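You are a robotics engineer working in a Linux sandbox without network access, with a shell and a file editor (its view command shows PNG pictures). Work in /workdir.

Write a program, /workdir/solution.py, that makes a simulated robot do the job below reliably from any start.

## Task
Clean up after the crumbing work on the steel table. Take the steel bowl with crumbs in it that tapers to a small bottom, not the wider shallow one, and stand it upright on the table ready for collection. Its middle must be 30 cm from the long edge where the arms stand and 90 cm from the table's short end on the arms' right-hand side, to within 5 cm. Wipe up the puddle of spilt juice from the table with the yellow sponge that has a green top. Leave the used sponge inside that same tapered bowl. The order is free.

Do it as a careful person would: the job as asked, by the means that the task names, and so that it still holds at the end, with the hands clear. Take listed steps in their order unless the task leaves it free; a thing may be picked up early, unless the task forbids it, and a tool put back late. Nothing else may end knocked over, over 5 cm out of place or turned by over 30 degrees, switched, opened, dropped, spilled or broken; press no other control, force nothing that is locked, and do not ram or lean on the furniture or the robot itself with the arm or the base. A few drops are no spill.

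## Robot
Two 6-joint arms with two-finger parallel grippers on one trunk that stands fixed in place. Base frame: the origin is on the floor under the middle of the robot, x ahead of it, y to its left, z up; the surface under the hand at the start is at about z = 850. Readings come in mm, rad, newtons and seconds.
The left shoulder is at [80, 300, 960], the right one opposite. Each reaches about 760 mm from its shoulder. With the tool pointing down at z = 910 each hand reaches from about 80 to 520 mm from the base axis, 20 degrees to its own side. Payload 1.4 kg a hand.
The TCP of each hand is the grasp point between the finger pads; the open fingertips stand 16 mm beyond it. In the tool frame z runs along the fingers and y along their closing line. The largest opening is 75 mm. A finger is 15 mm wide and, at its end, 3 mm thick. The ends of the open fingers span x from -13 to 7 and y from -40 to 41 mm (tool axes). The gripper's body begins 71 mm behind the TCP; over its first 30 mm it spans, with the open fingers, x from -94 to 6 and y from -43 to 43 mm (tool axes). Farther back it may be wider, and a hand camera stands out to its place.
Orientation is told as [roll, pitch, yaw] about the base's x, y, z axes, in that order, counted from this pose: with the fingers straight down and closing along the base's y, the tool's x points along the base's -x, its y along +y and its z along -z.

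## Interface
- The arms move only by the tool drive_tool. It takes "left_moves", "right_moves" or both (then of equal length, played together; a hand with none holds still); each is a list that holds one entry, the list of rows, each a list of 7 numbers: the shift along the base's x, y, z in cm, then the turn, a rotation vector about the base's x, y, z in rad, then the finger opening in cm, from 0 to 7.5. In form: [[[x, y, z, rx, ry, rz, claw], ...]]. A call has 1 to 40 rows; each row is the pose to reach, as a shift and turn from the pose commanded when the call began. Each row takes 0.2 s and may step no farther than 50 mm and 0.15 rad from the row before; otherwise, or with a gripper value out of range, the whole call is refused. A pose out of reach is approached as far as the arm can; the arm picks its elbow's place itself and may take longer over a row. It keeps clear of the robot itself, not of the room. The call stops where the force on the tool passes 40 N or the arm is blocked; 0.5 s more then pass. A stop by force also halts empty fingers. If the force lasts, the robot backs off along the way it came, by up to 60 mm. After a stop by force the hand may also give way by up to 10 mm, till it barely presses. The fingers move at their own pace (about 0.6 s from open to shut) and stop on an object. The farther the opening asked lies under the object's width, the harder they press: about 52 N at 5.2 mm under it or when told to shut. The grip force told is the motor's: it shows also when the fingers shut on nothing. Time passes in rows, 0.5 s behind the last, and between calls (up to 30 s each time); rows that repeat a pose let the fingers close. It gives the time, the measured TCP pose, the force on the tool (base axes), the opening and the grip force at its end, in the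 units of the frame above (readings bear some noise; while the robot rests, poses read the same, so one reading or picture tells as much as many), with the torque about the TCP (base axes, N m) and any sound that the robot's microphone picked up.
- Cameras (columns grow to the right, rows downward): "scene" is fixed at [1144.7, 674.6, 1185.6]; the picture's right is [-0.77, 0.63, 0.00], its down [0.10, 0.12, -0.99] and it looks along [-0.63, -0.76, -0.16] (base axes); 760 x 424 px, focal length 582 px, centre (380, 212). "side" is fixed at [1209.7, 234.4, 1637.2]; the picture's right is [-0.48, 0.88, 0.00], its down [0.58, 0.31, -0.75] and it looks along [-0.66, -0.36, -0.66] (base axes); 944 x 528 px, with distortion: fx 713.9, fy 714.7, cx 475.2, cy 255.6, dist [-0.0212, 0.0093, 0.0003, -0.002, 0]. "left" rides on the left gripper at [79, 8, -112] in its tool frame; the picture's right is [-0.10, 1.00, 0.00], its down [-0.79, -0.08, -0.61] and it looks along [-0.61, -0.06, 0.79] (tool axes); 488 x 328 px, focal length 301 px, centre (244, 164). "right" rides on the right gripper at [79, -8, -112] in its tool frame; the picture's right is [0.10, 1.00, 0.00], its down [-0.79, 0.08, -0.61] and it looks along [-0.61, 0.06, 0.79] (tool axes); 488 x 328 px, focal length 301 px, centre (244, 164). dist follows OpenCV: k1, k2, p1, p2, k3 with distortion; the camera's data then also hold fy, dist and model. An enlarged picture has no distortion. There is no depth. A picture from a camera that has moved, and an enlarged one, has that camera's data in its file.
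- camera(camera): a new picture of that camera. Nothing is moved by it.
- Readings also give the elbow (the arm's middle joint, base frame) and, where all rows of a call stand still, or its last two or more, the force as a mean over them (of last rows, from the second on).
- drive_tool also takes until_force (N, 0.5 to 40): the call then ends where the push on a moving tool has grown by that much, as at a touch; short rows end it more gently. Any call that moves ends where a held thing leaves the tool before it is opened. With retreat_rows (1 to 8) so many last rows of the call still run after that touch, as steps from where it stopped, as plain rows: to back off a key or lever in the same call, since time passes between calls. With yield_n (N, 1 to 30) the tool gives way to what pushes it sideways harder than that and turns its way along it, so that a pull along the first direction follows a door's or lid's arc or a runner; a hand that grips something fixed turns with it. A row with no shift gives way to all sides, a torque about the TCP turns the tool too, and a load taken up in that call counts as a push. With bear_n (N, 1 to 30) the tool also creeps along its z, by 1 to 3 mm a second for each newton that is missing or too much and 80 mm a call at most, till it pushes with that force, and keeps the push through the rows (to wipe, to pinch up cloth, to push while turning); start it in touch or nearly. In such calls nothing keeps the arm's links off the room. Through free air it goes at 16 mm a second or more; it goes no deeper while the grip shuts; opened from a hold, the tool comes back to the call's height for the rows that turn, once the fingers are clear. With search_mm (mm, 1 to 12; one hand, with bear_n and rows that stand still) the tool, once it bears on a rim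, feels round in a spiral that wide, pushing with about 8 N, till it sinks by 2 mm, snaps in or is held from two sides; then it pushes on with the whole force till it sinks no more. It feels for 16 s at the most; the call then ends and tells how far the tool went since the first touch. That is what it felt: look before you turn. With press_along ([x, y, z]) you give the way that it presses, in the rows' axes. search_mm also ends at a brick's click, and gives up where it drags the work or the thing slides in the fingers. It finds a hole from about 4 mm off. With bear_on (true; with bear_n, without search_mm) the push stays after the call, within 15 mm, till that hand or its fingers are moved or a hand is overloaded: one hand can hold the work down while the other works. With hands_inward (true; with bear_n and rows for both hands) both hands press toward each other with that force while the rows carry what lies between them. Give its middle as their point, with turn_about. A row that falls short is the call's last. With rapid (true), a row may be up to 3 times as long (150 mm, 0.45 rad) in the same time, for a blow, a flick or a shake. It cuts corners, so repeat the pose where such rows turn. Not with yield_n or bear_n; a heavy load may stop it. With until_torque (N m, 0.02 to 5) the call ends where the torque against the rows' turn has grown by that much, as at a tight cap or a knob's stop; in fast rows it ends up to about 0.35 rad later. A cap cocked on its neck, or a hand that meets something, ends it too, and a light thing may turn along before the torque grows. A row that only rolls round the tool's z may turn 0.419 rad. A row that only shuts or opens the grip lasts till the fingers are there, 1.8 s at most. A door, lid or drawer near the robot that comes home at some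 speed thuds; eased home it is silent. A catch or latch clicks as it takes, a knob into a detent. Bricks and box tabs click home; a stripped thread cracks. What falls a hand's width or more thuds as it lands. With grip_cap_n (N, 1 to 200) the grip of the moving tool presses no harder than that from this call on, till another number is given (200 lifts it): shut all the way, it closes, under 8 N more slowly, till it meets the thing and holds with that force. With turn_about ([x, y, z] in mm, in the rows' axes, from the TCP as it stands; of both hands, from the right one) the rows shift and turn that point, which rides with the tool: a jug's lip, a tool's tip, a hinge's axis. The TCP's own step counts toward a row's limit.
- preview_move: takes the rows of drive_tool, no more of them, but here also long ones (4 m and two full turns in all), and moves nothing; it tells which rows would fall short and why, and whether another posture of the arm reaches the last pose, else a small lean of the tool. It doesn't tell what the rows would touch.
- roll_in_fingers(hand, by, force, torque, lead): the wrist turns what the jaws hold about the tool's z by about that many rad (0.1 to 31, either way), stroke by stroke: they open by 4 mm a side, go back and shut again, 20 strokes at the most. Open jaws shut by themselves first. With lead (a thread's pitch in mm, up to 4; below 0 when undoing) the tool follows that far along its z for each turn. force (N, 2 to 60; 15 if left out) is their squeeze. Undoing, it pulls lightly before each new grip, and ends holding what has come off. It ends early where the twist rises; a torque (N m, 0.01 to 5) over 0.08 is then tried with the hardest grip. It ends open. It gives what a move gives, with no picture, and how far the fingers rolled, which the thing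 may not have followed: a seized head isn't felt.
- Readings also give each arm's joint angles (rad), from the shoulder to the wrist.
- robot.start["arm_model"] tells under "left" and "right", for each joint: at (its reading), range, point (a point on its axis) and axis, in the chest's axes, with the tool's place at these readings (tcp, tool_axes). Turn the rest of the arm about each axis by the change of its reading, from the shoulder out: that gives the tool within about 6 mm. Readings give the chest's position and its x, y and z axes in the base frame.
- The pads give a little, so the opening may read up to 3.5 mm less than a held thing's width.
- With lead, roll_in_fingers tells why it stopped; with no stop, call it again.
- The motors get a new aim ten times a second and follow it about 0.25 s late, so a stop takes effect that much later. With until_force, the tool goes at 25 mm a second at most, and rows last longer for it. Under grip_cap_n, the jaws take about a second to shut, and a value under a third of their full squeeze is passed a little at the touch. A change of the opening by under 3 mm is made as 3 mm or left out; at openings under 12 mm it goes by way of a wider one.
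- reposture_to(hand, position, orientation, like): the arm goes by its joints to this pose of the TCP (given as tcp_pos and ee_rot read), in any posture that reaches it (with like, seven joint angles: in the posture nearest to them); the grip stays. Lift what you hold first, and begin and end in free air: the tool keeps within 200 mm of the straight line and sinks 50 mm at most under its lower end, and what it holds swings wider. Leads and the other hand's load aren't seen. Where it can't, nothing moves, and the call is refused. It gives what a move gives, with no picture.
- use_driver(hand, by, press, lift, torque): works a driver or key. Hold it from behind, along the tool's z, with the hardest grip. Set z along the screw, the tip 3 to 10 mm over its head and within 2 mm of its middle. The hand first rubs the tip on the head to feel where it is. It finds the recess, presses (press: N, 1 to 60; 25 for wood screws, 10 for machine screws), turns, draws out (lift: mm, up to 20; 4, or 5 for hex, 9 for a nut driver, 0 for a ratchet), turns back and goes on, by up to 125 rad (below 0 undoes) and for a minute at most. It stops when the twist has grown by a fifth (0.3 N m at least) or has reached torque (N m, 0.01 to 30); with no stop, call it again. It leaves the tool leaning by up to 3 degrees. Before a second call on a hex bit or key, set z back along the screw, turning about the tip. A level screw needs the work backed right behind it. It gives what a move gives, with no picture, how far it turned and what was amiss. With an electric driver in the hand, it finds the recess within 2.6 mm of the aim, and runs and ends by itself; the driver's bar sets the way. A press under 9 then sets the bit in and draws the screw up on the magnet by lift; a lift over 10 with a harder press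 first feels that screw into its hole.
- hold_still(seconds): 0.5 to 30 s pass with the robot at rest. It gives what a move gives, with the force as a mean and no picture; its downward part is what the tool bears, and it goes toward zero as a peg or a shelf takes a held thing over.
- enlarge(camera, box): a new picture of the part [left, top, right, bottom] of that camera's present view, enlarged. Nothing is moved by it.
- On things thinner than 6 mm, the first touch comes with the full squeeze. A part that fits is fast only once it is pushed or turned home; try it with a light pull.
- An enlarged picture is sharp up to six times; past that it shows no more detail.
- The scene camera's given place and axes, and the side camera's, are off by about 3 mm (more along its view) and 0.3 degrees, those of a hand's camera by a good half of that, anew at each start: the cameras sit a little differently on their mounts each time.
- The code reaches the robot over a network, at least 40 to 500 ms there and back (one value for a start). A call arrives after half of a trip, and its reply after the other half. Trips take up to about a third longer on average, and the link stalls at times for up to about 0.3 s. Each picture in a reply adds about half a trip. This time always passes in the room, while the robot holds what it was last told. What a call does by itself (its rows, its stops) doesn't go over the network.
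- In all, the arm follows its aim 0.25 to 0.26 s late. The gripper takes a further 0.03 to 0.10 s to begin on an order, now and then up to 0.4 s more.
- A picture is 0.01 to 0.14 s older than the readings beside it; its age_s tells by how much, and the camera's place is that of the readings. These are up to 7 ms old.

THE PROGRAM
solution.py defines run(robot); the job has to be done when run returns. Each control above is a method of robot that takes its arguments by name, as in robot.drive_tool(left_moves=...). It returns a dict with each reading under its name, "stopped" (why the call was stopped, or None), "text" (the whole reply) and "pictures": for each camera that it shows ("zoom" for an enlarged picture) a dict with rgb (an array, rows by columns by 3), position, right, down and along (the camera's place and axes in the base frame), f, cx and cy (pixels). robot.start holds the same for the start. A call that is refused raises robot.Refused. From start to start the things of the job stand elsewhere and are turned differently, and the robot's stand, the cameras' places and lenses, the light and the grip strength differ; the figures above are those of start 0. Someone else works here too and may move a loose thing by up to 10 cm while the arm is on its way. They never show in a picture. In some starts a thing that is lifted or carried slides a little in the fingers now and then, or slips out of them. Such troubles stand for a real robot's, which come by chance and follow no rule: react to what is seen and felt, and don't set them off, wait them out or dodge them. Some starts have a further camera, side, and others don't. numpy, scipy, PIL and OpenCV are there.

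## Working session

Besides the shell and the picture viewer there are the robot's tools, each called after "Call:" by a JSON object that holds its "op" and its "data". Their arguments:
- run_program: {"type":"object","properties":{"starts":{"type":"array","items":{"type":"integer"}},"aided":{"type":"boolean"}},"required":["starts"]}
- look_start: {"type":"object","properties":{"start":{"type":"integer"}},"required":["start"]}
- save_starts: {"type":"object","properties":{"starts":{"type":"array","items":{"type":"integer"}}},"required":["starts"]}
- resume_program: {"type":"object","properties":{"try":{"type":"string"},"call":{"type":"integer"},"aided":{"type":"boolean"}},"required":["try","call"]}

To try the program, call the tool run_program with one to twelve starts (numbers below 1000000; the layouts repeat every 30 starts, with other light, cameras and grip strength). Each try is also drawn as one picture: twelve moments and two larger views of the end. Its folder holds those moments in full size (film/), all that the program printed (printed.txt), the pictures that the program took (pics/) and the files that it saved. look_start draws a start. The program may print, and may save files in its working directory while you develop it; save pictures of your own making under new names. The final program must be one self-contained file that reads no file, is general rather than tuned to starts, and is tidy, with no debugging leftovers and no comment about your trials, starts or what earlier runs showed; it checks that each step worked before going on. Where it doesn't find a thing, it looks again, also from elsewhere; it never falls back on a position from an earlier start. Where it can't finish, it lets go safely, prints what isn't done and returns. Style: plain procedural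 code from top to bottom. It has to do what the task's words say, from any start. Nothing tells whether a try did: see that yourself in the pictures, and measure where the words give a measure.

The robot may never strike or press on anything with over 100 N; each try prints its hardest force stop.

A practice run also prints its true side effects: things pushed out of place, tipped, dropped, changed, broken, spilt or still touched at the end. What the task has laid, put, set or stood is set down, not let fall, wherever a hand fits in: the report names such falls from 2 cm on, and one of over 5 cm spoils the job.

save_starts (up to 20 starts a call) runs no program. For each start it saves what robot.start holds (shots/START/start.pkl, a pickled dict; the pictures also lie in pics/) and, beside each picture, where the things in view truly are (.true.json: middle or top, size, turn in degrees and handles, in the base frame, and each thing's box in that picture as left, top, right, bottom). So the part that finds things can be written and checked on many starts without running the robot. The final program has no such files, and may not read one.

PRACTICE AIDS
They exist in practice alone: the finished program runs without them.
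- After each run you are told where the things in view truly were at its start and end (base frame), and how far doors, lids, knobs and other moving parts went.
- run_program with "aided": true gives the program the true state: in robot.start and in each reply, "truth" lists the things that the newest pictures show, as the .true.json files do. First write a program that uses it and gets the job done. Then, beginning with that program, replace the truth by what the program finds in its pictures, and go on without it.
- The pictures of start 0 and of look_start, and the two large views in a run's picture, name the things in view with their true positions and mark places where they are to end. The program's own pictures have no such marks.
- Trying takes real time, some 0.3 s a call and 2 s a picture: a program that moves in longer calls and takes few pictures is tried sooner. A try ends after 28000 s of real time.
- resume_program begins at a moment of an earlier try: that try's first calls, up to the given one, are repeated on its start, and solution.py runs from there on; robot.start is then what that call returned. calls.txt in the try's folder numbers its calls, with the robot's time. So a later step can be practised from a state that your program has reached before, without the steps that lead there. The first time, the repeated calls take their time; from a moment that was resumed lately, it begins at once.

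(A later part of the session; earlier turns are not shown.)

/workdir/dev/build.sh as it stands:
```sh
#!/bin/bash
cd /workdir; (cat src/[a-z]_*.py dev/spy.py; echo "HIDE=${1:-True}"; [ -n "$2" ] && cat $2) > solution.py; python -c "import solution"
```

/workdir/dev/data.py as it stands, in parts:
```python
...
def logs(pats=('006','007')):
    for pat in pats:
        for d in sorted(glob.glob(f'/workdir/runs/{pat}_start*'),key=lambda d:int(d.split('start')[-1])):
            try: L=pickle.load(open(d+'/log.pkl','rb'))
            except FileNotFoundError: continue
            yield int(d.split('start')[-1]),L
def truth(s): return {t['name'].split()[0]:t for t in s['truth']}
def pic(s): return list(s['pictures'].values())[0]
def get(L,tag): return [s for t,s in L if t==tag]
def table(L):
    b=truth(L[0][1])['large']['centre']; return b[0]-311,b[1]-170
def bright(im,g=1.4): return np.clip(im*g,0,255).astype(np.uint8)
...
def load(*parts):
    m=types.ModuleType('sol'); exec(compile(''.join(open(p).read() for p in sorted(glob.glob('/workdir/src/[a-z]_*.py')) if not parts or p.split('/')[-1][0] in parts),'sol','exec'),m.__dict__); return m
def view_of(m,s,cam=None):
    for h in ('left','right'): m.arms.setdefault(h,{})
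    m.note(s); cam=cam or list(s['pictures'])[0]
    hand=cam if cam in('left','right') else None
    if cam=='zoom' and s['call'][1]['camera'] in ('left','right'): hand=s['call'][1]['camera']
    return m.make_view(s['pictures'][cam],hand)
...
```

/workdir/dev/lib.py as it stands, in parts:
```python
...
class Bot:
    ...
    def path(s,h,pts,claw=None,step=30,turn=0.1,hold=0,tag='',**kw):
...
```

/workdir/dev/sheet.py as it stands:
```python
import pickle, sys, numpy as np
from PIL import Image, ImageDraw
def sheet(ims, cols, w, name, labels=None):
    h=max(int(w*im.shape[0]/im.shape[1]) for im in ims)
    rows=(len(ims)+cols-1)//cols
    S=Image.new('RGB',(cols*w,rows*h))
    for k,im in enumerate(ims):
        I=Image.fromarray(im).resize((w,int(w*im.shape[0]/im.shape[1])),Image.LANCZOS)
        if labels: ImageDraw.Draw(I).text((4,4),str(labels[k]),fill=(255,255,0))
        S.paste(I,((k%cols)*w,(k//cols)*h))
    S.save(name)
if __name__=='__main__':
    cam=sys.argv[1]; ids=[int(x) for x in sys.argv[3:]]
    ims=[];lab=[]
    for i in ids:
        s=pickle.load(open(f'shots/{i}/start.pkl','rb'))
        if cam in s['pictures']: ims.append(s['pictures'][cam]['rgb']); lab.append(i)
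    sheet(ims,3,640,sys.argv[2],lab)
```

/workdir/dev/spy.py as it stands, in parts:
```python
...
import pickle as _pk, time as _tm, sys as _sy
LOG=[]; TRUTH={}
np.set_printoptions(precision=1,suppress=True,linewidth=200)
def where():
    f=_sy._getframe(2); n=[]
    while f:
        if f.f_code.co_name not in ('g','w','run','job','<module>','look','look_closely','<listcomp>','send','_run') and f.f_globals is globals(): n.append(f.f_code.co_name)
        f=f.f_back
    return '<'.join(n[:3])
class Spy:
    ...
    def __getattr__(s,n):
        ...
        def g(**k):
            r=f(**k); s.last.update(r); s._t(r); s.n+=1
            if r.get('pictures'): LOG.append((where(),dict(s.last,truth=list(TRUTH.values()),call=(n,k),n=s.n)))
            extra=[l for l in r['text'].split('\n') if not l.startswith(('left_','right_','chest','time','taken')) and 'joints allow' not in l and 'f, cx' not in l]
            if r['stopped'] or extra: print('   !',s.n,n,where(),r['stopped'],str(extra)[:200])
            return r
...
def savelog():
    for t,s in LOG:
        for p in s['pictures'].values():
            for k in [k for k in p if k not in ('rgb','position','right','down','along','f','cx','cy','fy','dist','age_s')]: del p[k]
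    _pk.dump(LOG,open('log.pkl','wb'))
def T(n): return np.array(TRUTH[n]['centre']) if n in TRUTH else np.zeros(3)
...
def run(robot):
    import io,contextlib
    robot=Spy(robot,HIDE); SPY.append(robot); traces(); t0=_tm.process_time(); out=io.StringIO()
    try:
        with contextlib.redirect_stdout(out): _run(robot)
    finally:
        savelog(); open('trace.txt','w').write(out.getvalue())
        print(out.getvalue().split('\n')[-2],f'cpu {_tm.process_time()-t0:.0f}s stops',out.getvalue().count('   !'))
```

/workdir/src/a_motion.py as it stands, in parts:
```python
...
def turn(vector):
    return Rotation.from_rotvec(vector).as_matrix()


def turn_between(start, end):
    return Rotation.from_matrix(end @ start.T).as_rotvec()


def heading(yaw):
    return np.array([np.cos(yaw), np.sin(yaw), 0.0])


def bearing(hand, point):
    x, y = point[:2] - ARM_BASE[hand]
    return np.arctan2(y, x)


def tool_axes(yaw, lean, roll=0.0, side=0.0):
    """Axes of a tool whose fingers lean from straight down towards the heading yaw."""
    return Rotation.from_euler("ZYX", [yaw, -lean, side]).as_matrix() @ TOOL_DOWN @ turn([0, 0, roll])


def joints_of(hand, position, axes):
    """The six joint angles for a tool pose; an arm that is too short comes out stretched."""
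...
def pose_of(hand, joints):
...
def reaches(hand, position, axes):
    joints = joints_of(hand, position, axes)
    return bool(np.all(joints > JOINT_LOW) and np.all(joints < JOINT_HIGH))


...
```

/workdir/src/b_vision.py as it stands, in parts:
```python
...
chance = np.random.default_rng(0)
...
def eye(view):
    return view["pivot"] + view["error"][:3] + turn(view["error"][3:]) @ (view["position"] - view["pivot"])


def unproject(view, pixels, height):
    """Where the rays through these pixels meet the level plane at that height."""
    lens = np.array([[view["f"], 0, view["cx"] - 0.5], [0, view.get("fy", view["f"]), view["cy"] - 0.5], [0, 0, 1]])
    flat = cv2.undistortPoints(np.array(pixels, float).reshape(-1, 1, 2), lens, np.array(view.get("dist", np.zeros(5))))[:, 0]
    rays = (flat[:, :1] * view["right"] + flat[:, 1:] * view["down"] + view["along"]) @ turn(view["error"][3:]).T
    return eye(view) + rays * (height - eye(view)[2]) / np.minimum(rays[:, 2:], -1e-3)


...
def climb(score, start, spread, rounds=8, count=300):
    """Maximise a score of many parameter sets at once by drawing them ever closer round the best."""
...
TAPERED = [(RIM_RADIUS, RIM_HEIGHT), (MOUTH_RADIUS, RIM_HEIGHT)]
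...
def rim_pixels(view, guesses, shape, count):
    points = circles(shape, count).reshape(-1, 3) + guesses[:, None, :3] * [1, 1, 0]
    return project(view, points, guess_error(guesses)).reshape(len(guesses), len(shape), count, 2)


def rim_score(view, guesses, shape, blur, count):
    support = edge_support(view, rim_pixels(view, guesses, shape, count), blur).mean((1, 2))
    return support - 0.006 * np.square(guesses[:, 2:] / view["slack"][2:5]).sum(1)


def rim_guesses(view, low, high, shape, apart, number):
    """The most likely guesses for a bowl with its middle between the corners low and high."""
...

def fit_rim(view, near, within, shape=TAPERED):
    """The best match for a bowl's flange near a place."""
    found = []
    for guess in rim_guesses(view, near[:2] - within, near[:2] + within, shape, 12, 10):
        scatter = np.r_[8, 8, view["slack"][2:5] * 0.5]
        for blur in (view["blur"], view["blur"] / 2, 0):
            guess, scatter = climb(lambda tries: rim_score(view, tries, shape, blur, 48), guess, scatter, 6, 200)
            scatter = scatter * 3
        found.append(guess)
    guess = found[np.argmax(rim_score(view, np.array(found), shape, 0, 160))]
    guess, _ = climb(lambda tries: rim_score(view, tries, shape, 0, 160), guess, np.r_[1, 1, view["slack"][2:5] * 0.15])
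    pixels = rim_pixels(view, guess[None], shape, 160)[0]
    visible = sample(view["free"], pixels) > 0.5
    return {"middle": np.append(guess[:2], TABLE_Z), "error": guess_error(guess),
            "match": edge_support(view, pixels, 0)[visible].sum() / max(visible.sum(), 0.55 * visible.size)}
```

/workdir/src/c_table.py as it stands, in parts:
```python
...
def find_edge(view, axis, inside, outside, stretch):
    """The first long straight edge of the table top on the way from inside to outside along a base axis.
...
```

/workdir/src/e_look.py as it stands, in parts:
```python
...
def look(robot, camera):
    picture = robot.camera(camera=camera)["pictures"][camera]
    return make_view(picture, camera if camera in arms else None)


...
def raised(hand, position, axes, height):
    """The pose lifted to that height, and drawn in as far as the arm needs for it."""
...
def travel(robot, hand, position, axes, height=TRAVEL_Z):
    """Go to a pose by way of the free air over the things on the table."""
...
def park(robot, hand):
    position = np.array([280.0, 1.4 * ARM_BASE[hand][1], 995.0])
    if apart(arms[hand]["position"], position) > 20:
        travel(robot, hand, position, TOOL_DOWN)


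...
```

View /workdir/view/a.png

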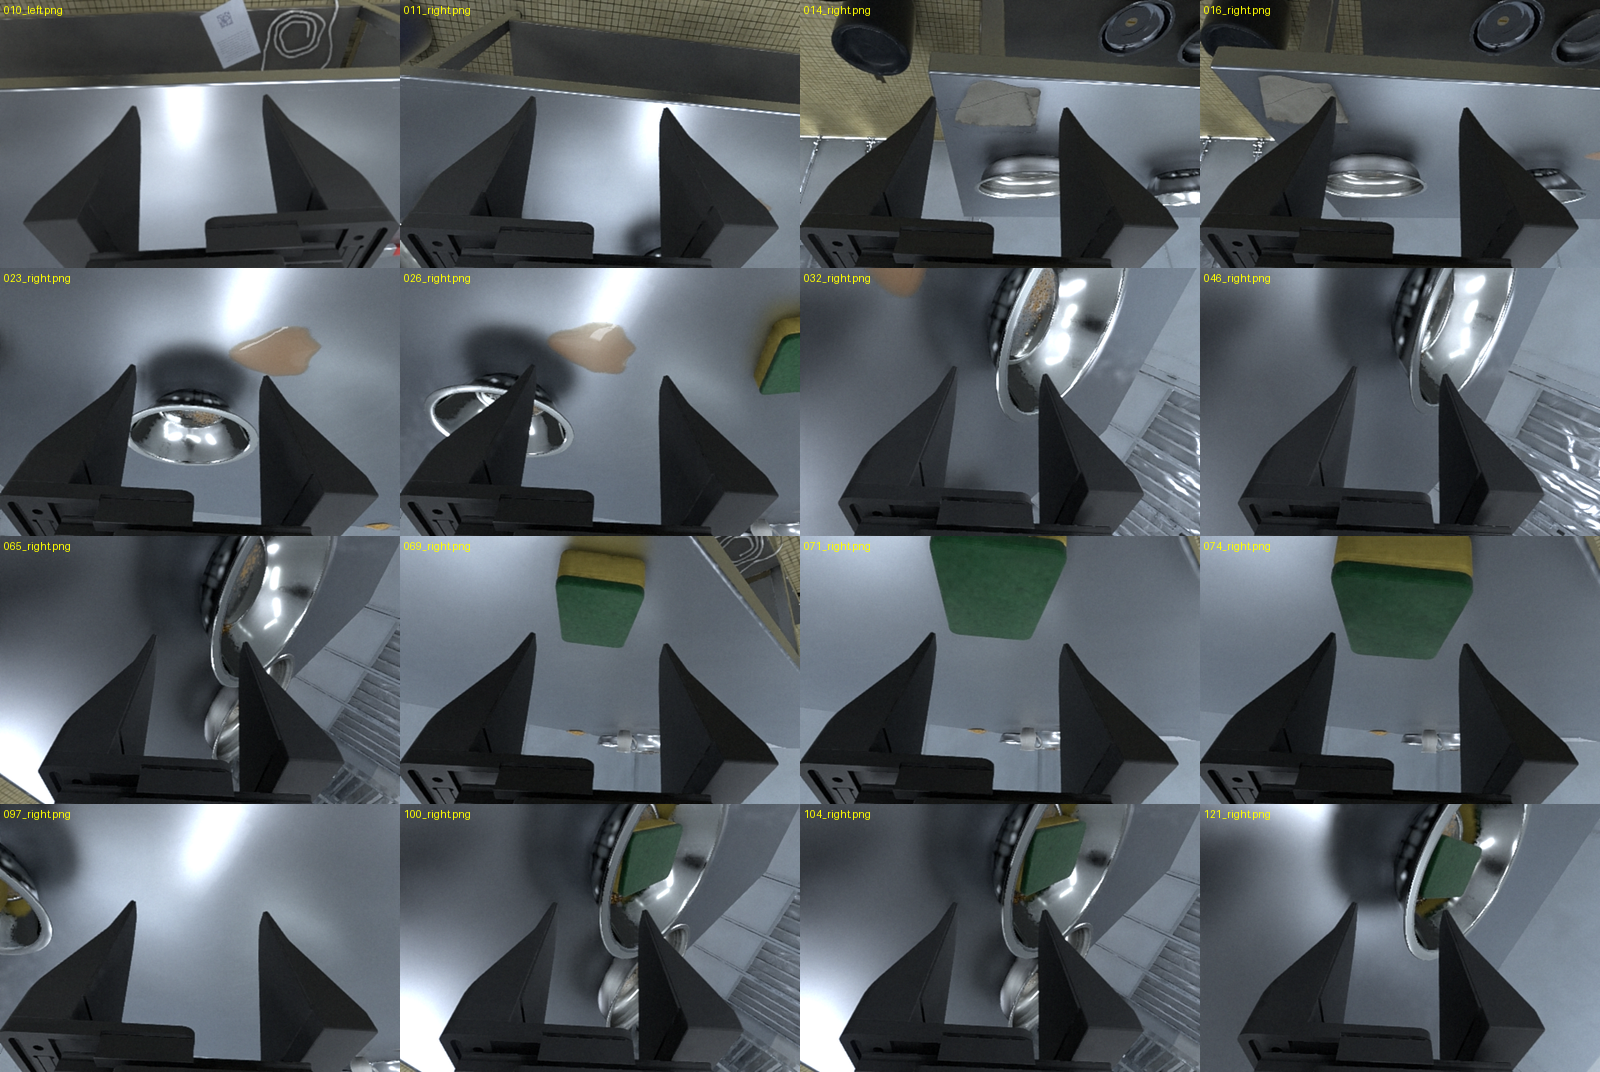

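```bash
cd /workdir && cat dev/t_rim2.py | head -40; cat > dev/t_face.py <<'E'
from data import *
m=load()
for st,L in logs(sys.argv[1:]):
    for tag,s in L:
        if tag.startswith('face_bowl') and 'zoom' not in s['pictures']:
            v=view_of(m,s); t=np.array(truth(s)['tapered']['centre'])
            out=[]
            for k in range(3):
                f=m.fit_rim(v,t+m.chance.normal(0,6,3),38); out.append(f"{(f['middle']-t)[:2]} e{np.r_[f['error'][2],np.degrees(f['error'][3:5])]} {f['match']:.2f}")
            print(st,s['n'],*out)
E
cd dev; python t_face.py 009
```

```text
import sys; sys.path.insert(0,'dev')
from data import *
m=load('a','b'); rng=np.random.default_rng(1)
V=[(st,tag,view_of(m,get(L,tag)[0]),np.array(truth(get(L,tag)[0])['tapered']['centre'][:2])) for st,L in logs() for tag in ('bview','bpre','scene','zbowl')]
t0=time.time(); bad=[]; ms={}
for st,tag,v,B in V:
    for k in range(3):
        a=m.fit_rim(v,B+rng.uniform(-70,70,2),120); d=np.linalg.norm(a['middle'][:2]-B)
        if d>22: bad.append((st,tag,round(d),round(a['match'],2)))
        else: ms.setdefault(tag,[]).append(a['match'])
print(bad,(time.time()-t0)/len(V)/3,{k:(round(min(v),2),round(max(v),2)) for k,v in ms.items()})
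0 22 [-3.6  9.1] e[ 8.5  1.4 -5.2] 0.44 [-3.1  8.8] e[ 8.8  1.4 -5.2] 0.44 [-8.1 10.3] e[ 6.1  0.4 -4.8] 0.40
0 36 [-1.7 26. ] e[ 2.  -2.4 -4.5] 0.38 [-3.6 28.8] e[-0.4 -2.6 -4.8] 0.39 [-1.7 26. ] e[ 2.  -2.4 -4.5] 0.38
0 59 [ 1.8 19.3] e[ 5.7 -2.8 -4. ] 0.46 [ 1.8 19.5] e[ 5.6 -2.8 -4. ] 0.46 [ 2.  19.3] e[ 5.9 -2.7 -4. ] 0.46
0 62 [ 2.6 21.2] e[ 6.6 -2.9 -3.8] 0.45 [ 2.4 21.4] e[ 6.5 -2.9 -3.8] 0.45 [ 2.5 21.3] e[ 6.6 -2.8 -3.9] 0.45
0 77 [-4.4  1.4] e[ 7.8  2.2 -3.8] 0.51 [-4.2  1.4] e[ 8.   2.2 -3.8] 0.51 [-4.   1.4] e[ 8.1  2.2 -3.8] 0.51
1 26 [-2.3 -1.9] e[-5.6 -0.3  3.9] 0.44 [-2.7 -1.7] e[-6.1 -0.3  3.8] 0.44 [-2.7 -1.7] e[-6.  -0.3  3.9] 0.44
1 37 [ 1.9 -4.1] e[-4.2 -0.8  5.2] 0.48 [ 1.9 -4.1] e[-4.2 -0.8  5.2] 0.48 [ 2.1 -4.2] e[-4.  -0.8  5.2] 0.48
1 52 [ 0.9 -4.3] e[-5.7 -0.3  2.8] 0.40 [ 4.4 -8.8] e[-0.8  0.4  3.3] 0.39 [ 4.4 -8.7] e[-1.   0.4  3.3] 0.39
1 78 [  2.3 -10.6] e[-2.3  0.2  3.3] 0.36 [  2.1 -10.4] e[-2.6  0.2  3.2] 0.36 [  2.2 -10.3] e[-2.6  0.2  3.2] 0.36
1 81 [  1.8 -10.7] e[-2.6  0.2  3.2] 0.36 [  2.3 -11. ] e[-1.9  0.2  3.3] 0.36 [  2.3 -11.1] e[-1.8  0.2  3.3] 0.36
1 96 [-4.6  5.7] e[-9.7 -2.1  2.3] 0.51 [-4.6  5.7] e[-9.8 -2.1  2.2] 0.51 [-4.4  5.7] e[-9.5 -2.2  2.3] 0.51
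2 22 [ 1.8 -0.2] e[4.  0.4 0.9] 0.42 [ 1.7 -0.1] e[3.8 0.4 0.9] 0.42 [1.3 0.1] e[3.5 0.4 0.8] 0.42
2 35 [-4.3  8.6] e[-2.9 -0.2 -0.3] 0.48 [-4.5  8.8] e[-3.2 -0.2 -0.3] 0.48 [-4.3  8.5] e[-2.9 -0.2 -0.3] 0.48
2 72 [-1.3  1.9] e[-1.4 -0.7 -0. ] 0.49 [-1.6  2. ] e[-1.8 -0.7 -0.1] 0.49 [-1.3  1.8] e[-1.4 -0.7 -0. ] 0.49
2 75 [-1.4  1.8] e[-1.4 -0.9 -0. ] 0.51 [-1.7  1.9] e[-1.6 -0.8 -0.1] 0.51 [-1.6  1.9] e[-1.5 -0.9 -0. ] 0.51
2 93 [0.1 0.6] e[-1.4 -0.6 -0.1] 0.51 [0.7 0.5] e[-1.  -0.6 -0. ] 0.50 [0.2 0.6] e[-1.5 -0.6 -0.1] 0.51
2 105 [-0.1  2.5] e[-2.1 -0.7  0. ] 0.53 [-0.   2.5] e[-1.8 -0.7  0.1] 0.53 [-0.2  2.5] e[-2.  -0.7  0. ] 0.53
3 22 [-3.2  6.1] e[-0.2  1.8  1.1] 0.44 [-2.9  6. ] e[0.2 1.8 1.2] 0.44 [-3.   6.1] e[-0.   1.8  1.1] 0.44
3 35 [-2.1  7.6] e[-2.6  1.1 -1. ] 0.43 [-2.3  7.9] e[-2.9  1.1 -1. ] 0.43 [-2.3  7.4] e[-0.6  1.4  0.3] 0.42
3 61 [-3.   6.2] e[-2.2  1.2  0.1] 0.50 [-3.1  6.3] e[-2.3  1.2  0.1] 0.50 [-2.8  6.1] e[-1.9  1.2  0.2] 0.50
3 64 [-1.9  6.2] e[-0.4  1.2  0.4] 0.49 [-1.9  6.2] e[-0.4  1.2  0.4] 0.49 [-1.9  6.2] e[-0.5  1.2  0.4] 0.49
3 80 [-0.7  8.2] e[-1.3  0.9  1.9] 0.47 [-0.7  8.2] e[-1.3  0.9  1.9] 0.47 [-0.8  8.2] e[-1.4  0.9  1.9] 0.47
```

```bash
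cd /workdir/dev && cat > t_face2.py <<'E'
from data import *
m=load(); rng=np.random.default_rng(1); V=[]
for st,L in logs(sys.argv[2:]):
    for tag,s in L:
        if (tag.startswith('face_bowl') and 'zoom' not in s['pictures']) or tag=='bpre':
            V.append((st,s.get('n'),view_of(m,s),np.array(truth(s)['tapered']['centre'])))
t0=time.time(); N=int(sys.argv[1]); bad=0
for st,n,v,t in V:
    F=[m.fit_rim(v,t+rng.uniform(-14,14,3),42) for k in range(N)]
    best=max(F,key=lambda f:f['match']); d=[np.linalg.norm((f['middle']-best['middle'])[:2]) for f in F]
    b=[(round(x),round(f['match'],2)) for x,f in zip(d,F) if x>8]; bad+=len(b)
    if b: print(st,n,(best['middle']-t)[:2],round(best['match'],2),b)
print(len(V)*N,'fits',bad,'bad',(time.time()-t0)/len(V)/N)
E
python t_face2.py 8 009 006 007
```

```text
1 26 [-2.7 -1.6] 0.44 [(181, np.float64(0.31)), (184, np.float64(0.3)), (181, np.float64(0.31))]
1 78 [-3.4 -4.8] 0.39 [(8, np.float64(0.36))]
4 None [0.5 3.8] 0.39 [(199, np.float64(0.3)), (199, np.float64(0.3))]
320 fits 6 bad 0.2999378331005573
```

```bash
cd /workdir && python - <<'E'
p='src/b_vision.py'; s=open(p).read()
old=s[s.index('def fit_rim'):s.index('    pixels = rim_pixels(view, guess[None], shape, 160)[0]')]
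new='''def fit_rim(view, near, within, shape=TAPERED):
    """The best match for a bowl's flange with its middle within that distance of a place."""
    def score(guesses, blur, count):
        return rim_score(view, guesses, shape, blur, count) - (np.abs(guesses[:, :2] - near[:2]).max(1) > within + 10)

    found = []
    for guess in rim_guesses(view, near[:2] - within, near[:2] + within, shape, 12, 10):
        scatter = np.r_[8, 8, view["slack"][2:5] * 0.5]
        for blur in (view["blur"], view["blur"] / 2, 0):
            guess, scatter = climb(lambda tries: score(tries, blur, 48), guess, scatter, 6, 200)
            scatter = scatter * 3
        found.append(guess)
    guess = found[np.argmax(score(np.array(found), 0, 160))]
    guess, _ = climb(lambda tries: score(tries, 0, 160), guess, np.r_[1, 1, view["slack"][2:5] * 0.15])
'''
open(p,'w').write(s.replace(old,new))
E
cd dev; python t_face2.py 10 009 006 007
```

```text
400 fits 0 bad 0.3233206343650818
```

```bash
cd /workdir && cat dev/t_edge.py; sed -n 1,200p dev/sheet.py; ls dev; cat runs/009_start2/calls.txt | sed -n 70,92p | cut -c1-200
```

```text
import sys; sys.path.insert(0,'dev')
from data import *
m=load('a','b','c')
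for st,L in logs():
    E,R=table(L); o=[]; t0=time.time(); ed=[]
    for tag,k,span in (('scene',0,(-600,500)),('park',0,(50,550)),('park',1,(-550,-50))):
        v=view_of(m,get(L,tag)[k]); ed.append(m.find_edge(v,0,480,180,span))
    v=view_of(m,get(L,'corner2')[0]); ed+=[m.find_edge(v,0,E+60,E-60,(R+30,-400)),m.find_edge(v,1,-500,-1000,(E+10,E+450))]
    c,yaw=m.fit_corner([e for e in ed if e])
    print(f'{st:2d}',[int(e is not None) for e in ed],c[:2]-(E,R),round(np.degrees(yaw),1),np.degrees(v['error'][3:]),v['error'][:3],round(time.time()-t0,1))
import pickle, sys, numpy as np
from PIL import Image, ImageDraw
def sheet(ims, cols, w, name, labels=None):
    h=max(int(w*im.shape[0]/im.shape[1]) for im in ims)
    rows=(len(ims)+cols-1)//cols
    S=Image.new('RGB',(cols*w,rows*h))
    for k,im in enumerate(ims):
        I=Image.fromarray(im).resize((w,int(w*im.shape[0]/im.shape[1])),Image.LANCZOS)
        if labels: ImageDraw.Draw(I).text((4,4),str(labels[k]),fill=(255,255,0))
        S.paste(I,((k%cols)*w,(k//cols)*h))
    S.save(name)
if __name__=='__main__':
    cam=sys.argv[1]; ids=[int(x) for x in sys.argv[3:]]
    ims=[];lab=[]
    for i in ids:
        s=pickle.load(open(f'shots/{i}/start.pkl','rb'))
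        if cam in s['pictures']: ims.append(s['pictures'][cam]['rgb']); lab.append(i)
    sheet(ims,3,640,sys.argv[2],lab)
__pycache__
build.sh
collect.py
data.py
exp1.py
fr.py
kin.py
lib.py
ov.py
pics.py
sheet.py
spy.py
summ.py
t_clut.py
t_col.py
t_edge.py
t_face.py
t_face2.py
t_juice.py
t_plan.py
t_rim.py
t_rim2.py
t_sh.py
t_sp.py
70 167.3 s drive_tool
71 167.9 s enlarge
72 169.1 s camera
73 170.8 s drive_tool
74 171.1 s enlarge
75 172.2 s camera
76 175.5 s drive_tool
77 177.1 s drive_tool
78 178.3 s drive_tool
79 179.7 s drive_tool
80 180.9 s drive_tool
81 182.4 s drive_tool
82 184.4 s drive_tool
83 186.4 s drive_tool
84 188.6 s drive_tool
85 190.6 s drive_tool
86 194.0 s drive_tool
87 196.1 s drive_tool
88 198.3 s drive_tool
89 199.6 s drive_tool
90 199.8 s enlarge
91 202.3 s drive_tool
92 202.6 s enlarge
```

```bash
cd /workdir && python - <<'E'
p='dev/spy.py'; s=open(p).read()
s=s.replace("""            extra=[l for l in r['text'].split('\\n') if not l.startswith(('left_','right_','chest','time','taken'))""","""            if 'time' in r and 'left_tcp_pos' in r:
                h='left' if 'left_moves' in k or k.get('hand')=='left' else 'right'
                MOVES.append(f"{s.n} t{r['time']:.1f} {where()} {h} {np.array(r[h+'_tcp_pos'])} rot{np.degrees(r[h+'_ee_rot'])} F{np.array(r[h+'_contact_force'])} w{r[h+'_width']} g{r[h+'_gripper_force']}")
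            extra=[l for l in r['text'].split('\\n') if not l.startswith(('left_','right_','chest','time','taken','stops so far'))""")
s=s.replace("LOG=[]; TRUTH={}","LOG=[]; TRUTH={}; MOVES=[]")
s=s.replace("savelog(); open","savelog(); open('moves.txt','w').write('\\n'.join(MOVES)); open")
open(p,'w').write(s)
E
ls runs/009_start2/film
```

```text
00_0s.png
01_15s.png
02_29s.png
03_42s.png
04_59s.png
05_78s.png
06_98s.png
07_119s.png
08_146s.png
09_167s.png
10_200s.png
11_231s.png
```

View /workdir/runs/009_start2/film.png

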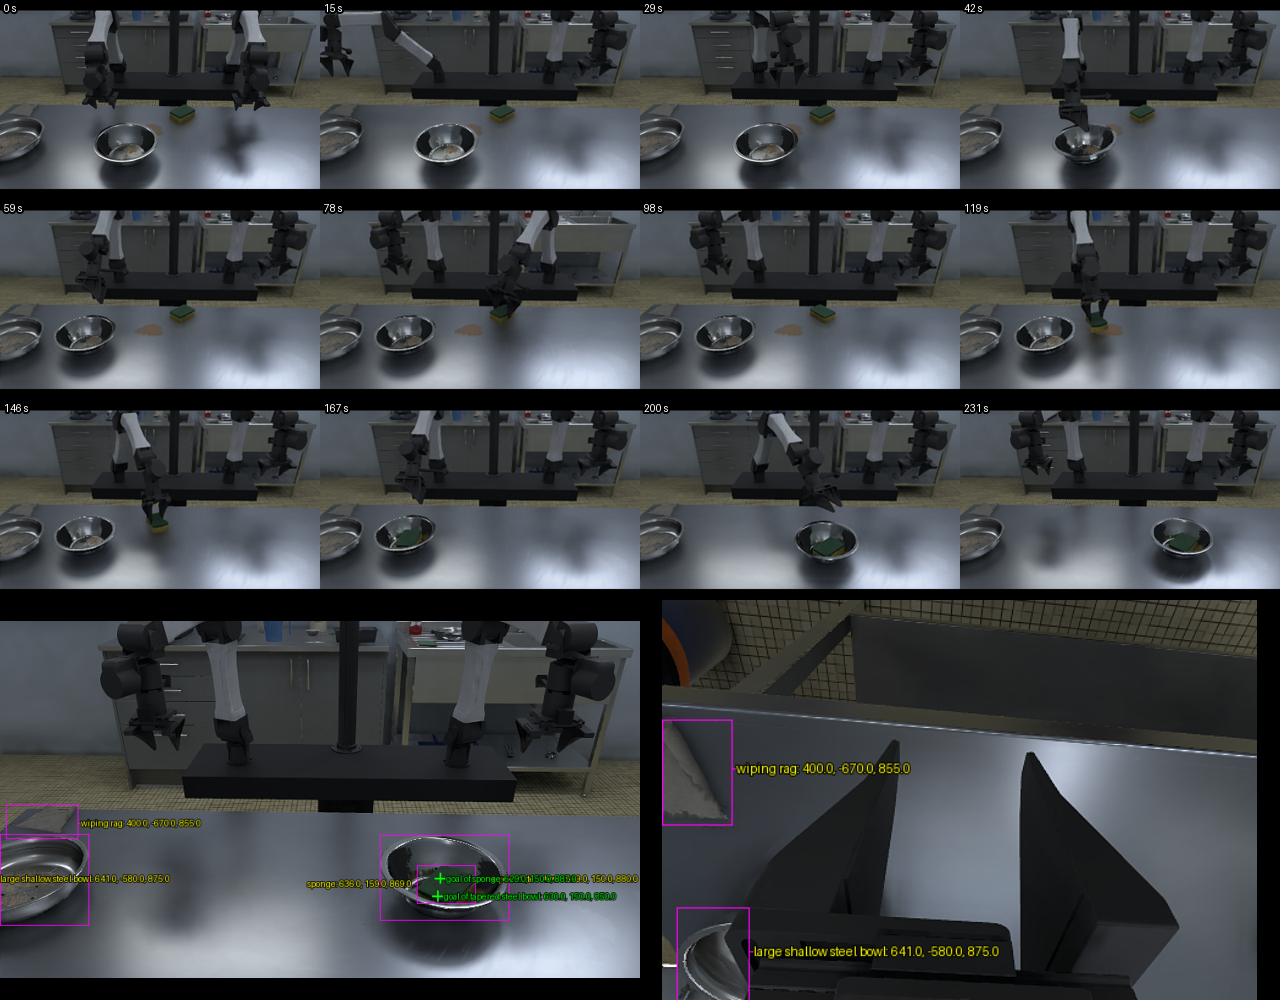

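```bash
cd /workdir && cat > dev/collect2.py <<'E'

def shot(robot,tag,cam):
    look(robot,cam); LOG[-1]=(tag,LOG[-1][1])
def clean_up(robot):
    for hand in arms: park(robot,hand)
    shot(robot,'scene','scene'); shot(robot,'park','left'); shot(robot,'park','right')
    E,R=T('large')[:2]-(311,170) if 'large' in TRUTH else (330,-750)
    def go(tag,p,yaw,lean):
        a=tool_axes(yaw,lean); p=np.array(p,float)
        if not reaches('right',p,a): print('unreachable',tag,np.degrees(joints_of('right',p,a)))
        travel(robot,'right',*raised('right',p,a,970)); shot(robot,tag,'right')
    go('A',(E-100,-745,970),0,0.49)
    if 'large' in TRUTH: E,R=T('large')[:2]-(311,170)
    go('G',(E-60,R+110,990),0,0.3)
    go('D',(E+10,R+20,1000),-0.8,0.15)
    go('E',(E+60,R+30,1000),-np.pi/2,0.15)
    go('H',(E+30,R+30,1000),-2.4,0.0)
    go('I',(E-30,R-20,1000),0.5,0.2)
    raise robot.Refused('x')
E
dev/build.sh True dev/collect2.py && python - <<'E'
import sys; sys.path.insert(0,'/workdir/dev')
from data import *
m=load()
for E in (280,330,380):
  for R in (-700,-800):
    print(E,R,[int(m.reaches('right',np.array(p,float),m.tool_axes(y,l))) for p,y,l in [((E-100,-745,970),0,0.49),((E-60,R+110,990),0,0.3),((E+10,R+20,1000),-0.8,0.15),((E+60,R+30,1000),-np.pi/2,0.15),((E+30,R+30,1000),-2.4,0.0),((E-30,R-20,1000),0.5,0.2)]])
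E
```

```text
280 -700 [1, 1, 0, 0, 0, 0]
280 -800 [1, 1, 0, 0, 0, 0]
330 -700 [1, 1, 0, 0, 0, 0]
330 -800 [1, 1, 0, 0, 0, 0]
380 -700 [0, 1, 0, 0, 0, 0]
380 -800 [0, 0, 0, 0, 0, 0]
```

```bash
cd /workdir && python - <<'E'
import sys; sys.path.insert(0,'/workdir/dev')
from data import *
m=load()
for E,R in ((280,-700),(380,-800)):
    for p,y,l in [((E-100,-745,970),0,0.49),((E-60,R+110,990),0,0.3),((E+10,R+20,1000),-0.8,0.15),((E+60,R+30,1000),-np.pi/2,0.15),((E+30,R+30,1000),-2.4,0.0),((E-30,R-20,1000),0.5,0.2)]:
        print(E,R,np.round(m.joints_of('right',np.array(p,float),m.tool_axes(y,l)),2).tolist())
print()
for lean in (0,10,20,30,40):
  for z in (950,1000,1050):
    r=[r for r in range(100,800,5) if m.reaches('right',np.array([60+r,-300,z]),m.tool_axes(0,np.radians(lean)))]
    print(lean,z,r[:1],r[-1:])
E
```

```text
280 -700 [-1.39, 0.75, 0.83, 1.47, 0.48, -1.37]
280 -700 [-1.08, 0.17, 1.58, 1.25, 0.26, -1.07]
280 -700 [-1.02, 0.99, 0.24, 1.77, 0.03, -0.21]
280 -700 [-0.95, 1.01, 0.24, 1.77, -0.09, 0.62]
280 -700 [-1.07, 1.0, 0.24, 1.9, 0.0, 1.33]
280 -700 [-1.12, 1.0, 0.24, 1.92, 0.2, -1.62]
380 -800 [-1.18, 0.92, 0.52, 1.5, 0.45, -1.14]
380 -800 [-0.99, 0.89, 0.47, 1.61, 0.25, -0.97]
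380 -800 [-0.96, 1.11, 0.24, 1.64, 0.02, -0.16]
380 -800 [-0.91, 1.12, 0.24, 1.66, -0.09, 0.66]
380 -800 [-1.01, 1.12, 0.24, 1.79, 0.0, 1.39]
380 -800 [-1.04, 1.11, 0.24, 1.79, 0.2, -1.54]

0 950 [100] [405]
0 1000 [110] [335]
0 1050 [] []
10 950 [100] [470]
10 1000 [100] [425]
10 1050 [170] [340]
20 950 [100] [515]
20 1000 [100] [485]
20 1050 [115] [440]
30 950 [120] [560]
30 1000 [100] [530]
30 1050 [100] [495]
40 950 [165] [605]
40 1000 [150] [580]
40 1050 [115] [550]
```

```bash
cd /workdir && sed -n 1,60p dev/collect.py; cd dev; python - <<'E'
from data import *
ims=[];lab=[]
for st,L in logs():
    if st in (0,1,4,7):
        print([t for t,s in L])
        for t,s in L:
            if t.startswith('corner') : ims.append(bright(pic(s)['rgb'])); lab.append(f'{st} {t}')
sheet(ims,4,400,'/workdir/view/a.png',lab)
E
```

```text
def proj(p,X):
    d=np.array(X,float)-p['position']; z=d@p['along']
    return np.array([p['cx']+p['f']*(d@p['right'])/z,p['cy']+p['f']*(d@p['down'])/z])
def run(robot):
    robot=Spy(robot)
    try: job(robot)
    finally: savelog()
def job(robot):
    np.set_printoptions(precision=1,suppress=True)
    wake(robot)
    def pic(c,tag): TAG[0]=tag; robot.camera(camera=c)
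    def zoom(X,mm,tag):
        TAG[0]=tag; p=robot.start['pictures']['scene']; u,v=proj(p,X); w=mm*p['f']/((np.array(X)-p['position'])@p['along']); H,W=p['rgb'].shape[:2]
        robot.enlarge(camera='scene',box=[int(max(0,u-w)),int(max(0,v-w*.56)),int(min(W,u+w)),int(min(H,v+w*.56))])
    def go(h,P,R,tag,**k):
        P=np.array(P,float); ok=reaches(h,P,R); move(robot,h,(P,R),**k); print(tag,ok,arms[h]['position']-P,np.degrees(turn_between(R,arms[h]['axes'])))
    for h,y in (('left',300),('right',-300)):
        go(h,arms[h]['position']+[-10,0,80],TOOL_DOWN,'up'); find_aim(robot,h); go(h,[290,y,990],TOOL_DOWN,'park'); pic(h,'park')
    pic('scene','scene')
    B=np.array(TRUTH['tapered steel bowl']['centre']); S=TRUTH['sponge']
    zoom(B+[0,0,15],140,'zbowl'); zoom(S['centre'],110,'zsponge')
    h='right'; base=np.append(ARM_BASE[h],0)
    a=np.radians(-58); go(h,base+430*heading(a)+1000*UP,tool_axes(a,np.radians(22)),'corner1'); pic(h,'corner1')
    go(h,[300,-680,980],tool_axes(np.radians(-25),np.radians(25)),'corner2'); pic(h,'corner2')
    a=bearing(h,B); go(h,B-215*heading(a)+150*UP,tool_axes(a,0.42),'bview'); pic(h,'bview'); pic('scene','scene2')
    B=np.array(TRUTH['tapered steel bowl']['centre']); a=bearing(h,B)
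    R=tool_axes(a,np.radians(48),np.pi/2); G=B+21*UP-87*heading(a)+12*R[:,0]
    go(h,G-70*R[:,2],R,'bpre'); pic(h,'bpre')
    go(h,[380,-200,1000],tool_axes(0.3,0.3),'back')
    S=TRUTH['sponge']; c=np.array(S['corners'])[:,:2]; e=max((c[1]-c[0],c[2]-c[1]),key=np.linalg.norm); y0=np.arctan2(e[1],e[0]); C=np.array(S['centre'])
    done=False
    for lean in (35,20,50,5):
        for h in ('right','left'):
            for yaw in sorted((y0,y0+np.pi),key=lambda y:-np.cos(y-bearing(h,C))):
                R=tool_axes(yaw,np.radians(lean)); G=C+8*UP-8*heading(yaw)
                if not done and reaches(h,G,R) and reaches(h,G+45*UP,R) and reaches(h,G+70*UP-30*heading(yaw),R):
                    done=True; print('sponge',h,lean,np.degrees(yaw))
                    if h=='left': go('right',[290,-300,990],TOOL_DOWN,'park')
                    go(h,G+70*UP-30*heading(yaw),R,'sview'); pic(h,'sview')
                    go(h,G+40*UP,R,'spre',pace=12); pic(h,'spre')
['start', 'park', 'park', 'scene', 'zbowl', 'zsponge', 'corner1', 'corner2', 'bview', 'scene2', 'bpre', 'sview', 'spre']
['start', 'park', 'park', 'scene', 'zbowl', 'zsponge', 'corner1', 'corner2', 'bview', 'scene2', 'bpre', 'sview', 'spre']
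['start', 'park', 'park', 'scene', 'zbowl', 'zsponge', 'corner1', 'corner2', 'bview', 'scene2', 'bpre', 'sview', 'spre']
['start', 'park', 'park', 'scene', 'zbowl', 'zsponge', 'corner1', 'corner2', 'bview', 'scene2', 'bpre', 'sview', 'spre']
```

View /workdir/view/a.png

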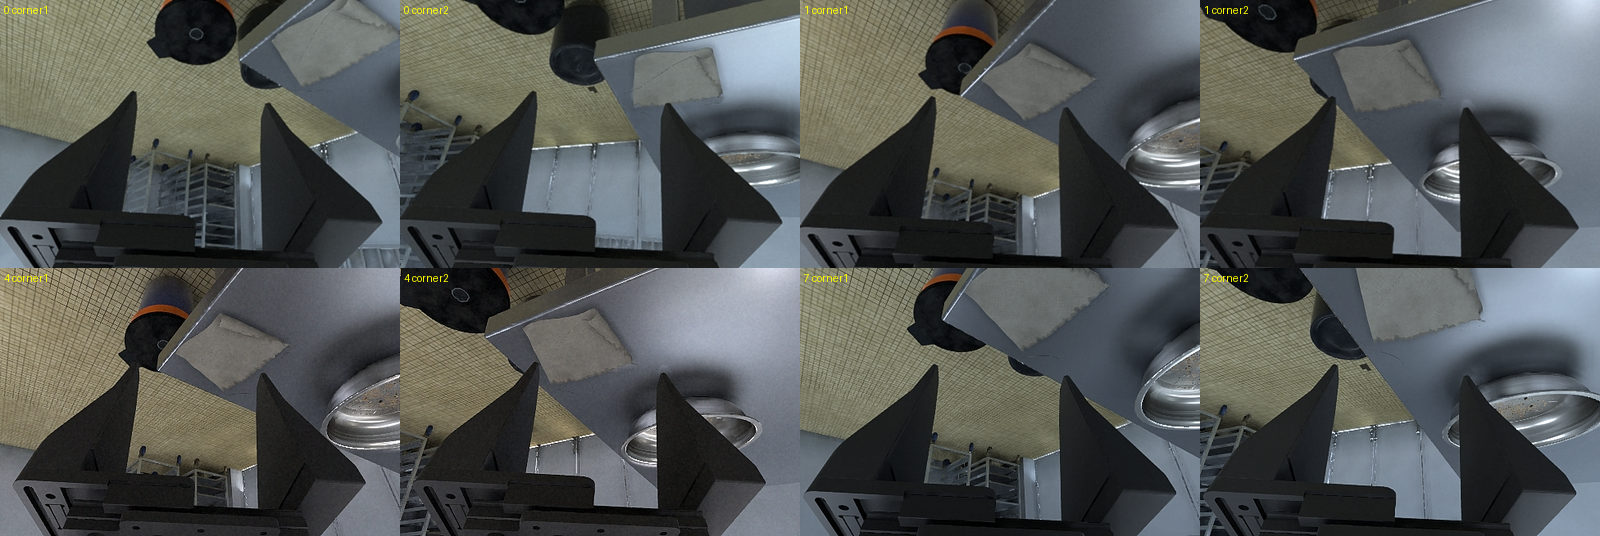

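```bash
cd /workdir/dev && cat > t_cal.py <<'E'
from data import *
from scipy import optimize
m=load(); np.set_printoptions(precision=1,suppress=True,linewidth=220)
def err(v,d):
    q=m.joints_of('right',v['pivot'],v['axes']); p0,a0=m.pose_of('right',q); p,a=m.pose_of('right',q+d)
    return np.r_[p-p0,m.turn_between(a0,a)]
D=[]
for st,L in logs():
    E,R=table(L); ed=[]
    v=view_of(m,get(L,'park')[1]); ed.append(m.find_edge(v,0,480,180,(-550,-50)))
    for tag in ('corner1','corner2'):
        v=view_of(m,get(L,tag)[0]); ed+=[m.find_edge(v,0,E+60,E-60,(R+30,-400)),m.find_edge(v,1,R+120,R-100,(E+10,E+450))]
    fixed=[m.find_edge(view_of(m,get(L,'scene')[0]),0,480,180,(-600,500)),m.find_edge(view_of(m,get(L,'park')[0]),0,480,180,(50,550))]
    bw=[]
    for tag in ('bview','bpre'):
        s=get(L,tag)[0]; v=view_of(m,s); t=np.array(truth(s)['tapered']['centre']); bw.append((v,t,m.fit_rim(v,t,40)))
    D.append((st,E,R,ed,fixed,bw))
for d in D:
    for e in d[3]+d[4]:
        if e: e[0].pop('edges',0)
    for b in d[5]: b[0].pop('edges',0)
pickle.dump(D,open('/tmp/cal.pkl','wb'))
E
python t_cal.py; cat > t_cal2.py <<'E'
from data import *
from scipy import optimize
m=load(); np.set_printoptions(precision=1,suppress=True,linewidth=220)
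D=pickle.load(open('/tmp/cal.pkl','rb'))
def err(v,d):
    q=m.joints_of('right',v['pivot'],v['axes']); p0,a0=m.pose_of('right',q); p,a=m.pose_of('right',q+d)
    return np.r_[p-p0,m.turn_between(a0,a)]
A=[]
for st,E,R,ed,fixed,bw in D:
    ed=[e for e in ed if e]; views=list({id(e[0]):e[0] for e in ed}.values())
    def f(x):
        g=[x[:6]/0.06,x[6:]]
        for k,v in enumerate(views): v['error']=err(v,x[:6]+0.004*x[6+6*k:12+6*k])
        for v,axis,px in ed:
            n=np.cross(np.array([E,R,850])-m.eye(v),m.heading((1-axis)*np.pi/2)); r=m.unproject(v,px,850)-m.eye(v)
            g.append(v['f']*(r@n)/np.linalg.norm(r,axis=1)/np.linalg.norm(n)/1.0)
        for v,t,b in bw:
            e=err(v,x[:6]); seen=v['pivot']+m.turn([0,0,-e[5]])@(t-v['pivot']-e[:3])
            g+= [(seen-b['middle'])[:2]/3,(e[2:5]-b['error'][2:5])/[3,0.012,0.012]]
        return np.concatenate(g)
    r=optimize.least_squares(f,np.zeros(6+6*len(views)),loss='soft_l1',f_scale=2,x_scale='jac'); A.append(r.x[:6])
    print(f'{st:2d}',len(ed),np.degrees(r.x[:6]),'cost',round(r.cost,1),r.fun[6+6*len(views):])
print(np.degrees(np.mean(A,0)),np.degrees(np.std(A,0)))
E
python t_cal2.py
```

```text
 0 5 [-0.4 -2.1  2.9 -4.8 -1.2  0.8] cost 13.9 [-0.2 -0.1  0.4  0.3 -0.5 -0.1  0.4 -0.1  0.1 -0.3 -2.8  2.5 -0.7 -1.1 -0.4 -0.2  0.4  1.  -1.5  1.6]
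 1 5 [ 1.   2.1 -2.4  3.1 -0.7  0.5] cost 11.2 [-0.6  0.2  0.1 -0.3  0.5  0.1 -0.5  0.1  0.5  0.   1.7 -2.8 -0.3  0.3 -0.1 -0.9 -1.3 -1.6  0.2 -0.1]
 2 5 [ 0.3  0.3 -0.6  0.5 -0.8  0.7] cost 3.6 [-0.6  0.2  0.   0.3  0.3 -0.2 -0.3  0.1  0.4 -0.2  0.5  0.3 -0.6 -0.3  0.2 -0.3 -0.8 -0.1 -1.3 -0.3]
 3 4 [-0.7  0.5 -1.   0.9  1.6  1.2] cost 4.0 [-0.2  0.  -0.1  0.1 -0.  -0.4  0.2  0.1  0.7 -0.5  0.6 -0.3 -0.1 -0.9 -1.1 -0.4  0.9 -1.2]
 4 5 [ 1.1  2.9 -3.5  4.8  0.2  4.7] cost 20.9 [-0.4 -0.  -0.2 -0.2  0.4  0.5 -0.5 -0.1  0.4  0.2  1.4 -4.5 -0.5  0.1 -0.1 -1.  -3.  -1.2  1.7  0.2]
 5 3 [-0.7 -1.3  1.2 -0.6  1.9  2.4] cost 3.1 [-0.1 -0.3  0.3 -0.2 -0.3  0.3  0.2 -0.3 -0.6  0.9 -0.9 -1.3  0.   0.3 -0.2  0.5]
 6 3 [ 0.4  0.   0.   0.3 -0.7  1.2] cost 4.9 [-0.6  0.1  0.6 -0.2  0.4 -0.2  0.3  0.  -1.1 -0.1 -0.4 -0.7 -1.3 -0.2  0.5  1. ]
 7 3 [ 0.3  1.9 -1.6  2.5 -0.5  1.8] cost 5.2 [-0.6  0.3  0.5 -0.1  0.3 -0.   0.8 -1.5 -0.6 -0.6  0.3 -0.2  0.  -1.   0.4  0.1]
 8 5 [ 1.9  2.6 -3.2  4.1 -1.1  0.7] cost 14.3 [-0.6 -0.   0.3 -0.6  0.3  0.4 -0.9  1.   0.4 -0.1  1.  -2.1 -0.5  0.1  0.7 -1.4 -0.7 -2.7 -0.5 -2. ]
 9 5 [ 1.1  0.8 -0.8  1.3 -1.7 -0. ] cost 6.4 [-0.2 -0.1  0.4 -0.4  0.4  0.1 -0.   0.2  0.3 -0.1  1.6 -0.6 -0.4 -0.4  0.6 -0.4  0.2 -2.   1.  -0. ]
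10 5 [-0.1 -0.2  0.3 -0.1  0.4 -1.1] cost 5.1 [-0.1 -0.5  0.   0.5  0.3 -0.3  0.1 -0.1  0.1  0.1  0.7 -0.  -1.  -0.1 -0.4 -1.1  0.9 -0.2  0.2  0.8]
11 4 [-0.9 -3.5  4.2 -6.1  0.2 -3. ] cost 21.9 [ 0.2 -0.2  0.3 -0.6  0.3  0.9 -0.3  0.1 -2.6  3.5 -1.5 -0.   0.3  0.8  1.2  0.6 -1.2  2.1]
12 3 [-0.6 -1.   1.  -1.3  1.1  2.7] cost 3.4 [-0.3  0.1  0.3 -0.3  0.1 -0.3 -1.   0.8 -0.5  0.  -0.6 -0.2 -0.9  1.1 -0.4  0.6]
13 4 [-0.4 -1.   1.2 -1.5  0.4 -0.7] cost 3.5 [ 0.2 -0.4  0.4 -0.1 -0.   0.2  0.2 -0.6 -0.7  0.6 -0.5 -0.1  0.4  0.3  0.8  0.6  1.5  0.3]
14 5 [ 0.1 -0.4 -0.1  0.9 -0.4 -0.6] cost 3.7 [-0.2 -0.2  0.1 -0.1  0.2 -0.1 -0.4  0.7  0.2 -0.2  0.5 -0.3  0.   0.1  0.1 -1.   0.5 -1.5  0.1 -1. ]
15 3 [-0.3 -0.2 -0.4  0.8  1.4  0.1] cost 1.2 [ 0.  -0.2  0.1  0.1 -0.  -0.3  0.   0.4 -0.4  0.4 -0.3 -0.6 -0.1  0.2  0.1 -0.1]
16 5 [ 0.4  1.4 -2.3  3.7  0.5  0.9] cost 6.6 [-0.5  0.  -0.1  0.1  0.5  0.  -0.3  0.6  0.3 -0.3  0.7 -1.2 -0.6 -0.1  0.3 -0.4  0.7 -1.4 -0.8 -0.6]
17 3 [-0.4  0.8 -1.1  1.7  1.4  3.1] cost 3.5 [-0.7  0.3  0.5 -0.3  0.2 -0.1  0.1 -0.5 -0.7 -0.5  0.3 -0.4 -0.7 -0.3  0.  -0.3]
[ 0.1  0.2 -0.3  0.6  0.1  0.8] [0.7 1.6 1.9 2.7 1.  1.7]
```

```bash
cd /workdir/dev && cat > t_cal3.py <<'E'
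from data import *
from scipy import optimize
m=load(); np.set_printoptions(precision=1,suppress=True,linewidth=220)
D=pickle.load(open('/tmp/cal.pkl','rb'))
def jerr(v,d):
    q=m.joints_of('right',v['pivot'],v['axes']); p0,a0=m.pose_of('right',q); p,a=m.pose_of('right',q+d)
    return np.r_[p-p0,m.turn_between(a0,a)]
def err(v,x,mode):
    S=np.array([8,8,8,.06,.06,.06])
    if mode=='joint': return jerr(v,x[:6]*0.06)
    if mode=='tool': return np.r_[v['axes']@(x*S)[:3],v['axes']@(x*S)[3:]]
    if mode=='base': return x*S
    if mode=='radial':
        R=m.turn([0,0,m.bearing('right',v['pivot']-v['axes']@m.WRIST_TO_TCP)]); return np.r_[R@(x*S)[:3],R@(x*S)[3:]]
    if mode=='mixed':
        R=m.turn([0,0,m.bearing('right',v['pivot']-v['axes']@m.WRIST_TO_TCP)]); return np.r_[R@(x*S)[:3],v['axes']@(x*S)[3:]]
    if mode=='mixed2':
        R=m.turn([0,0,m.bearing('right',v['pivot']-v['axes']@m.WRIST_TO_TCP)]); return np.r_[(x*S)[:3],R@(x*S)[3:]]
    if mode=='mixed3':
        return np.r_[(x*S)[:3],jerr(v,np.r_[0,0,0,x[3:]*.06])[3:]]
for mode in sys.argv[1:]:
  C=[]
  for st,E,R,ed,fixed,bw in D:
    ed=[e for e in ed if e]; views=list({id(e[0]):e[0] for e in ed}.values())
    def f(x):
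        g=[x]
        for k,v in enumerate(views): v['error']=err(v,x[:6],mode)+np.array([2,2,2,.005,.005,.005])*x[6+6*k:12+6*k]
        for v,axis,px in ed:
            n=np.cross(np.array([E,R,850])-m.eye(v),m.heading((1-axis)*np.pi/2)); r=m.unproject(v,px,850)-m.eye(v)
            g.append(v['f']*(r@n)/np.linalg.norm(r,axis=1)/np.linalg.norm(n)/1.0)
        for v,t,b in bw:
            e=err(v,x[:6],mode); seen=v['pivot']+m.turn([0,0,-e[5]])@(t-v['pivot']-e[:3])
            g+= [(seen-b['middle'])[:2]/3,(e[2:5]-b['error'][2:5])/[3,0.012,0.012]]
        return np.concatenate(g)
    r=optimize.least_squares(f,np.zeros(6+6*len(views)),loss='soft_l1',f_scale=2,x_scale='jac'); C.append(r.cost)
    if len(sys.argv)==2: print(f'{st:2d}',len(ed),r.x[:3]*8,np.degrees(r.x[3:6]*.06),'cost',round(r.cost,1),r.fun[6+6*len(views):])
  print(mode,np.array(C),round(sum(C)))
E
python t_cal3.py joint tool base radial mixed mixed2 mixed3
```

```text
joint [15.  12.6  4.1  4.2 23.1  3.1  5.5  5.9 15.7  7.6  6.1 22.6  3.4  3.8  3.8  1.5  7.5  3.8] 149
tool [49.  31.2  4.3  5.6 65.   3.8  6.8 26.6 44.6 14.2  4.9 71.6  5.7  6.1  3.3  3.4 24.3 10.3] 381
base [45.6 26.1  5.2  5.7 56.2  7.9  6.2 17.3 36.2 14.6  5.6 53.5  8.3  6.1  5.1  1.9 18.3  8.9] 329
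radial [15.1 13.8  4.5  3.4 27.8  4.5  5.7  9.3 18.6  8.3  6.3 20.1  2.4  2.9  2.7  2.1 10.8  5.3] 163
mixed [38.3 28.9  4.6  6.9 57.6  3.8  6.  21.  39.3 13.2  5.8 62.2  5.   6.6  3.   2.7 20.5 11.3] 337
mixed2 [19.3 10.5  5.2  2.8 25.1  4.8  5.8  8.4 15.5  6.   4.9 18.9  2.3  2.4  3.5  2.3  8.6  4.4] 151
mixed3 [15.5 11.   4.1  3.1 26.4  3.4  5.6  8.4 17.3  5.   5.  19.9  3.4  3.1  3.5  1.7  9.4  5.2] 151
```

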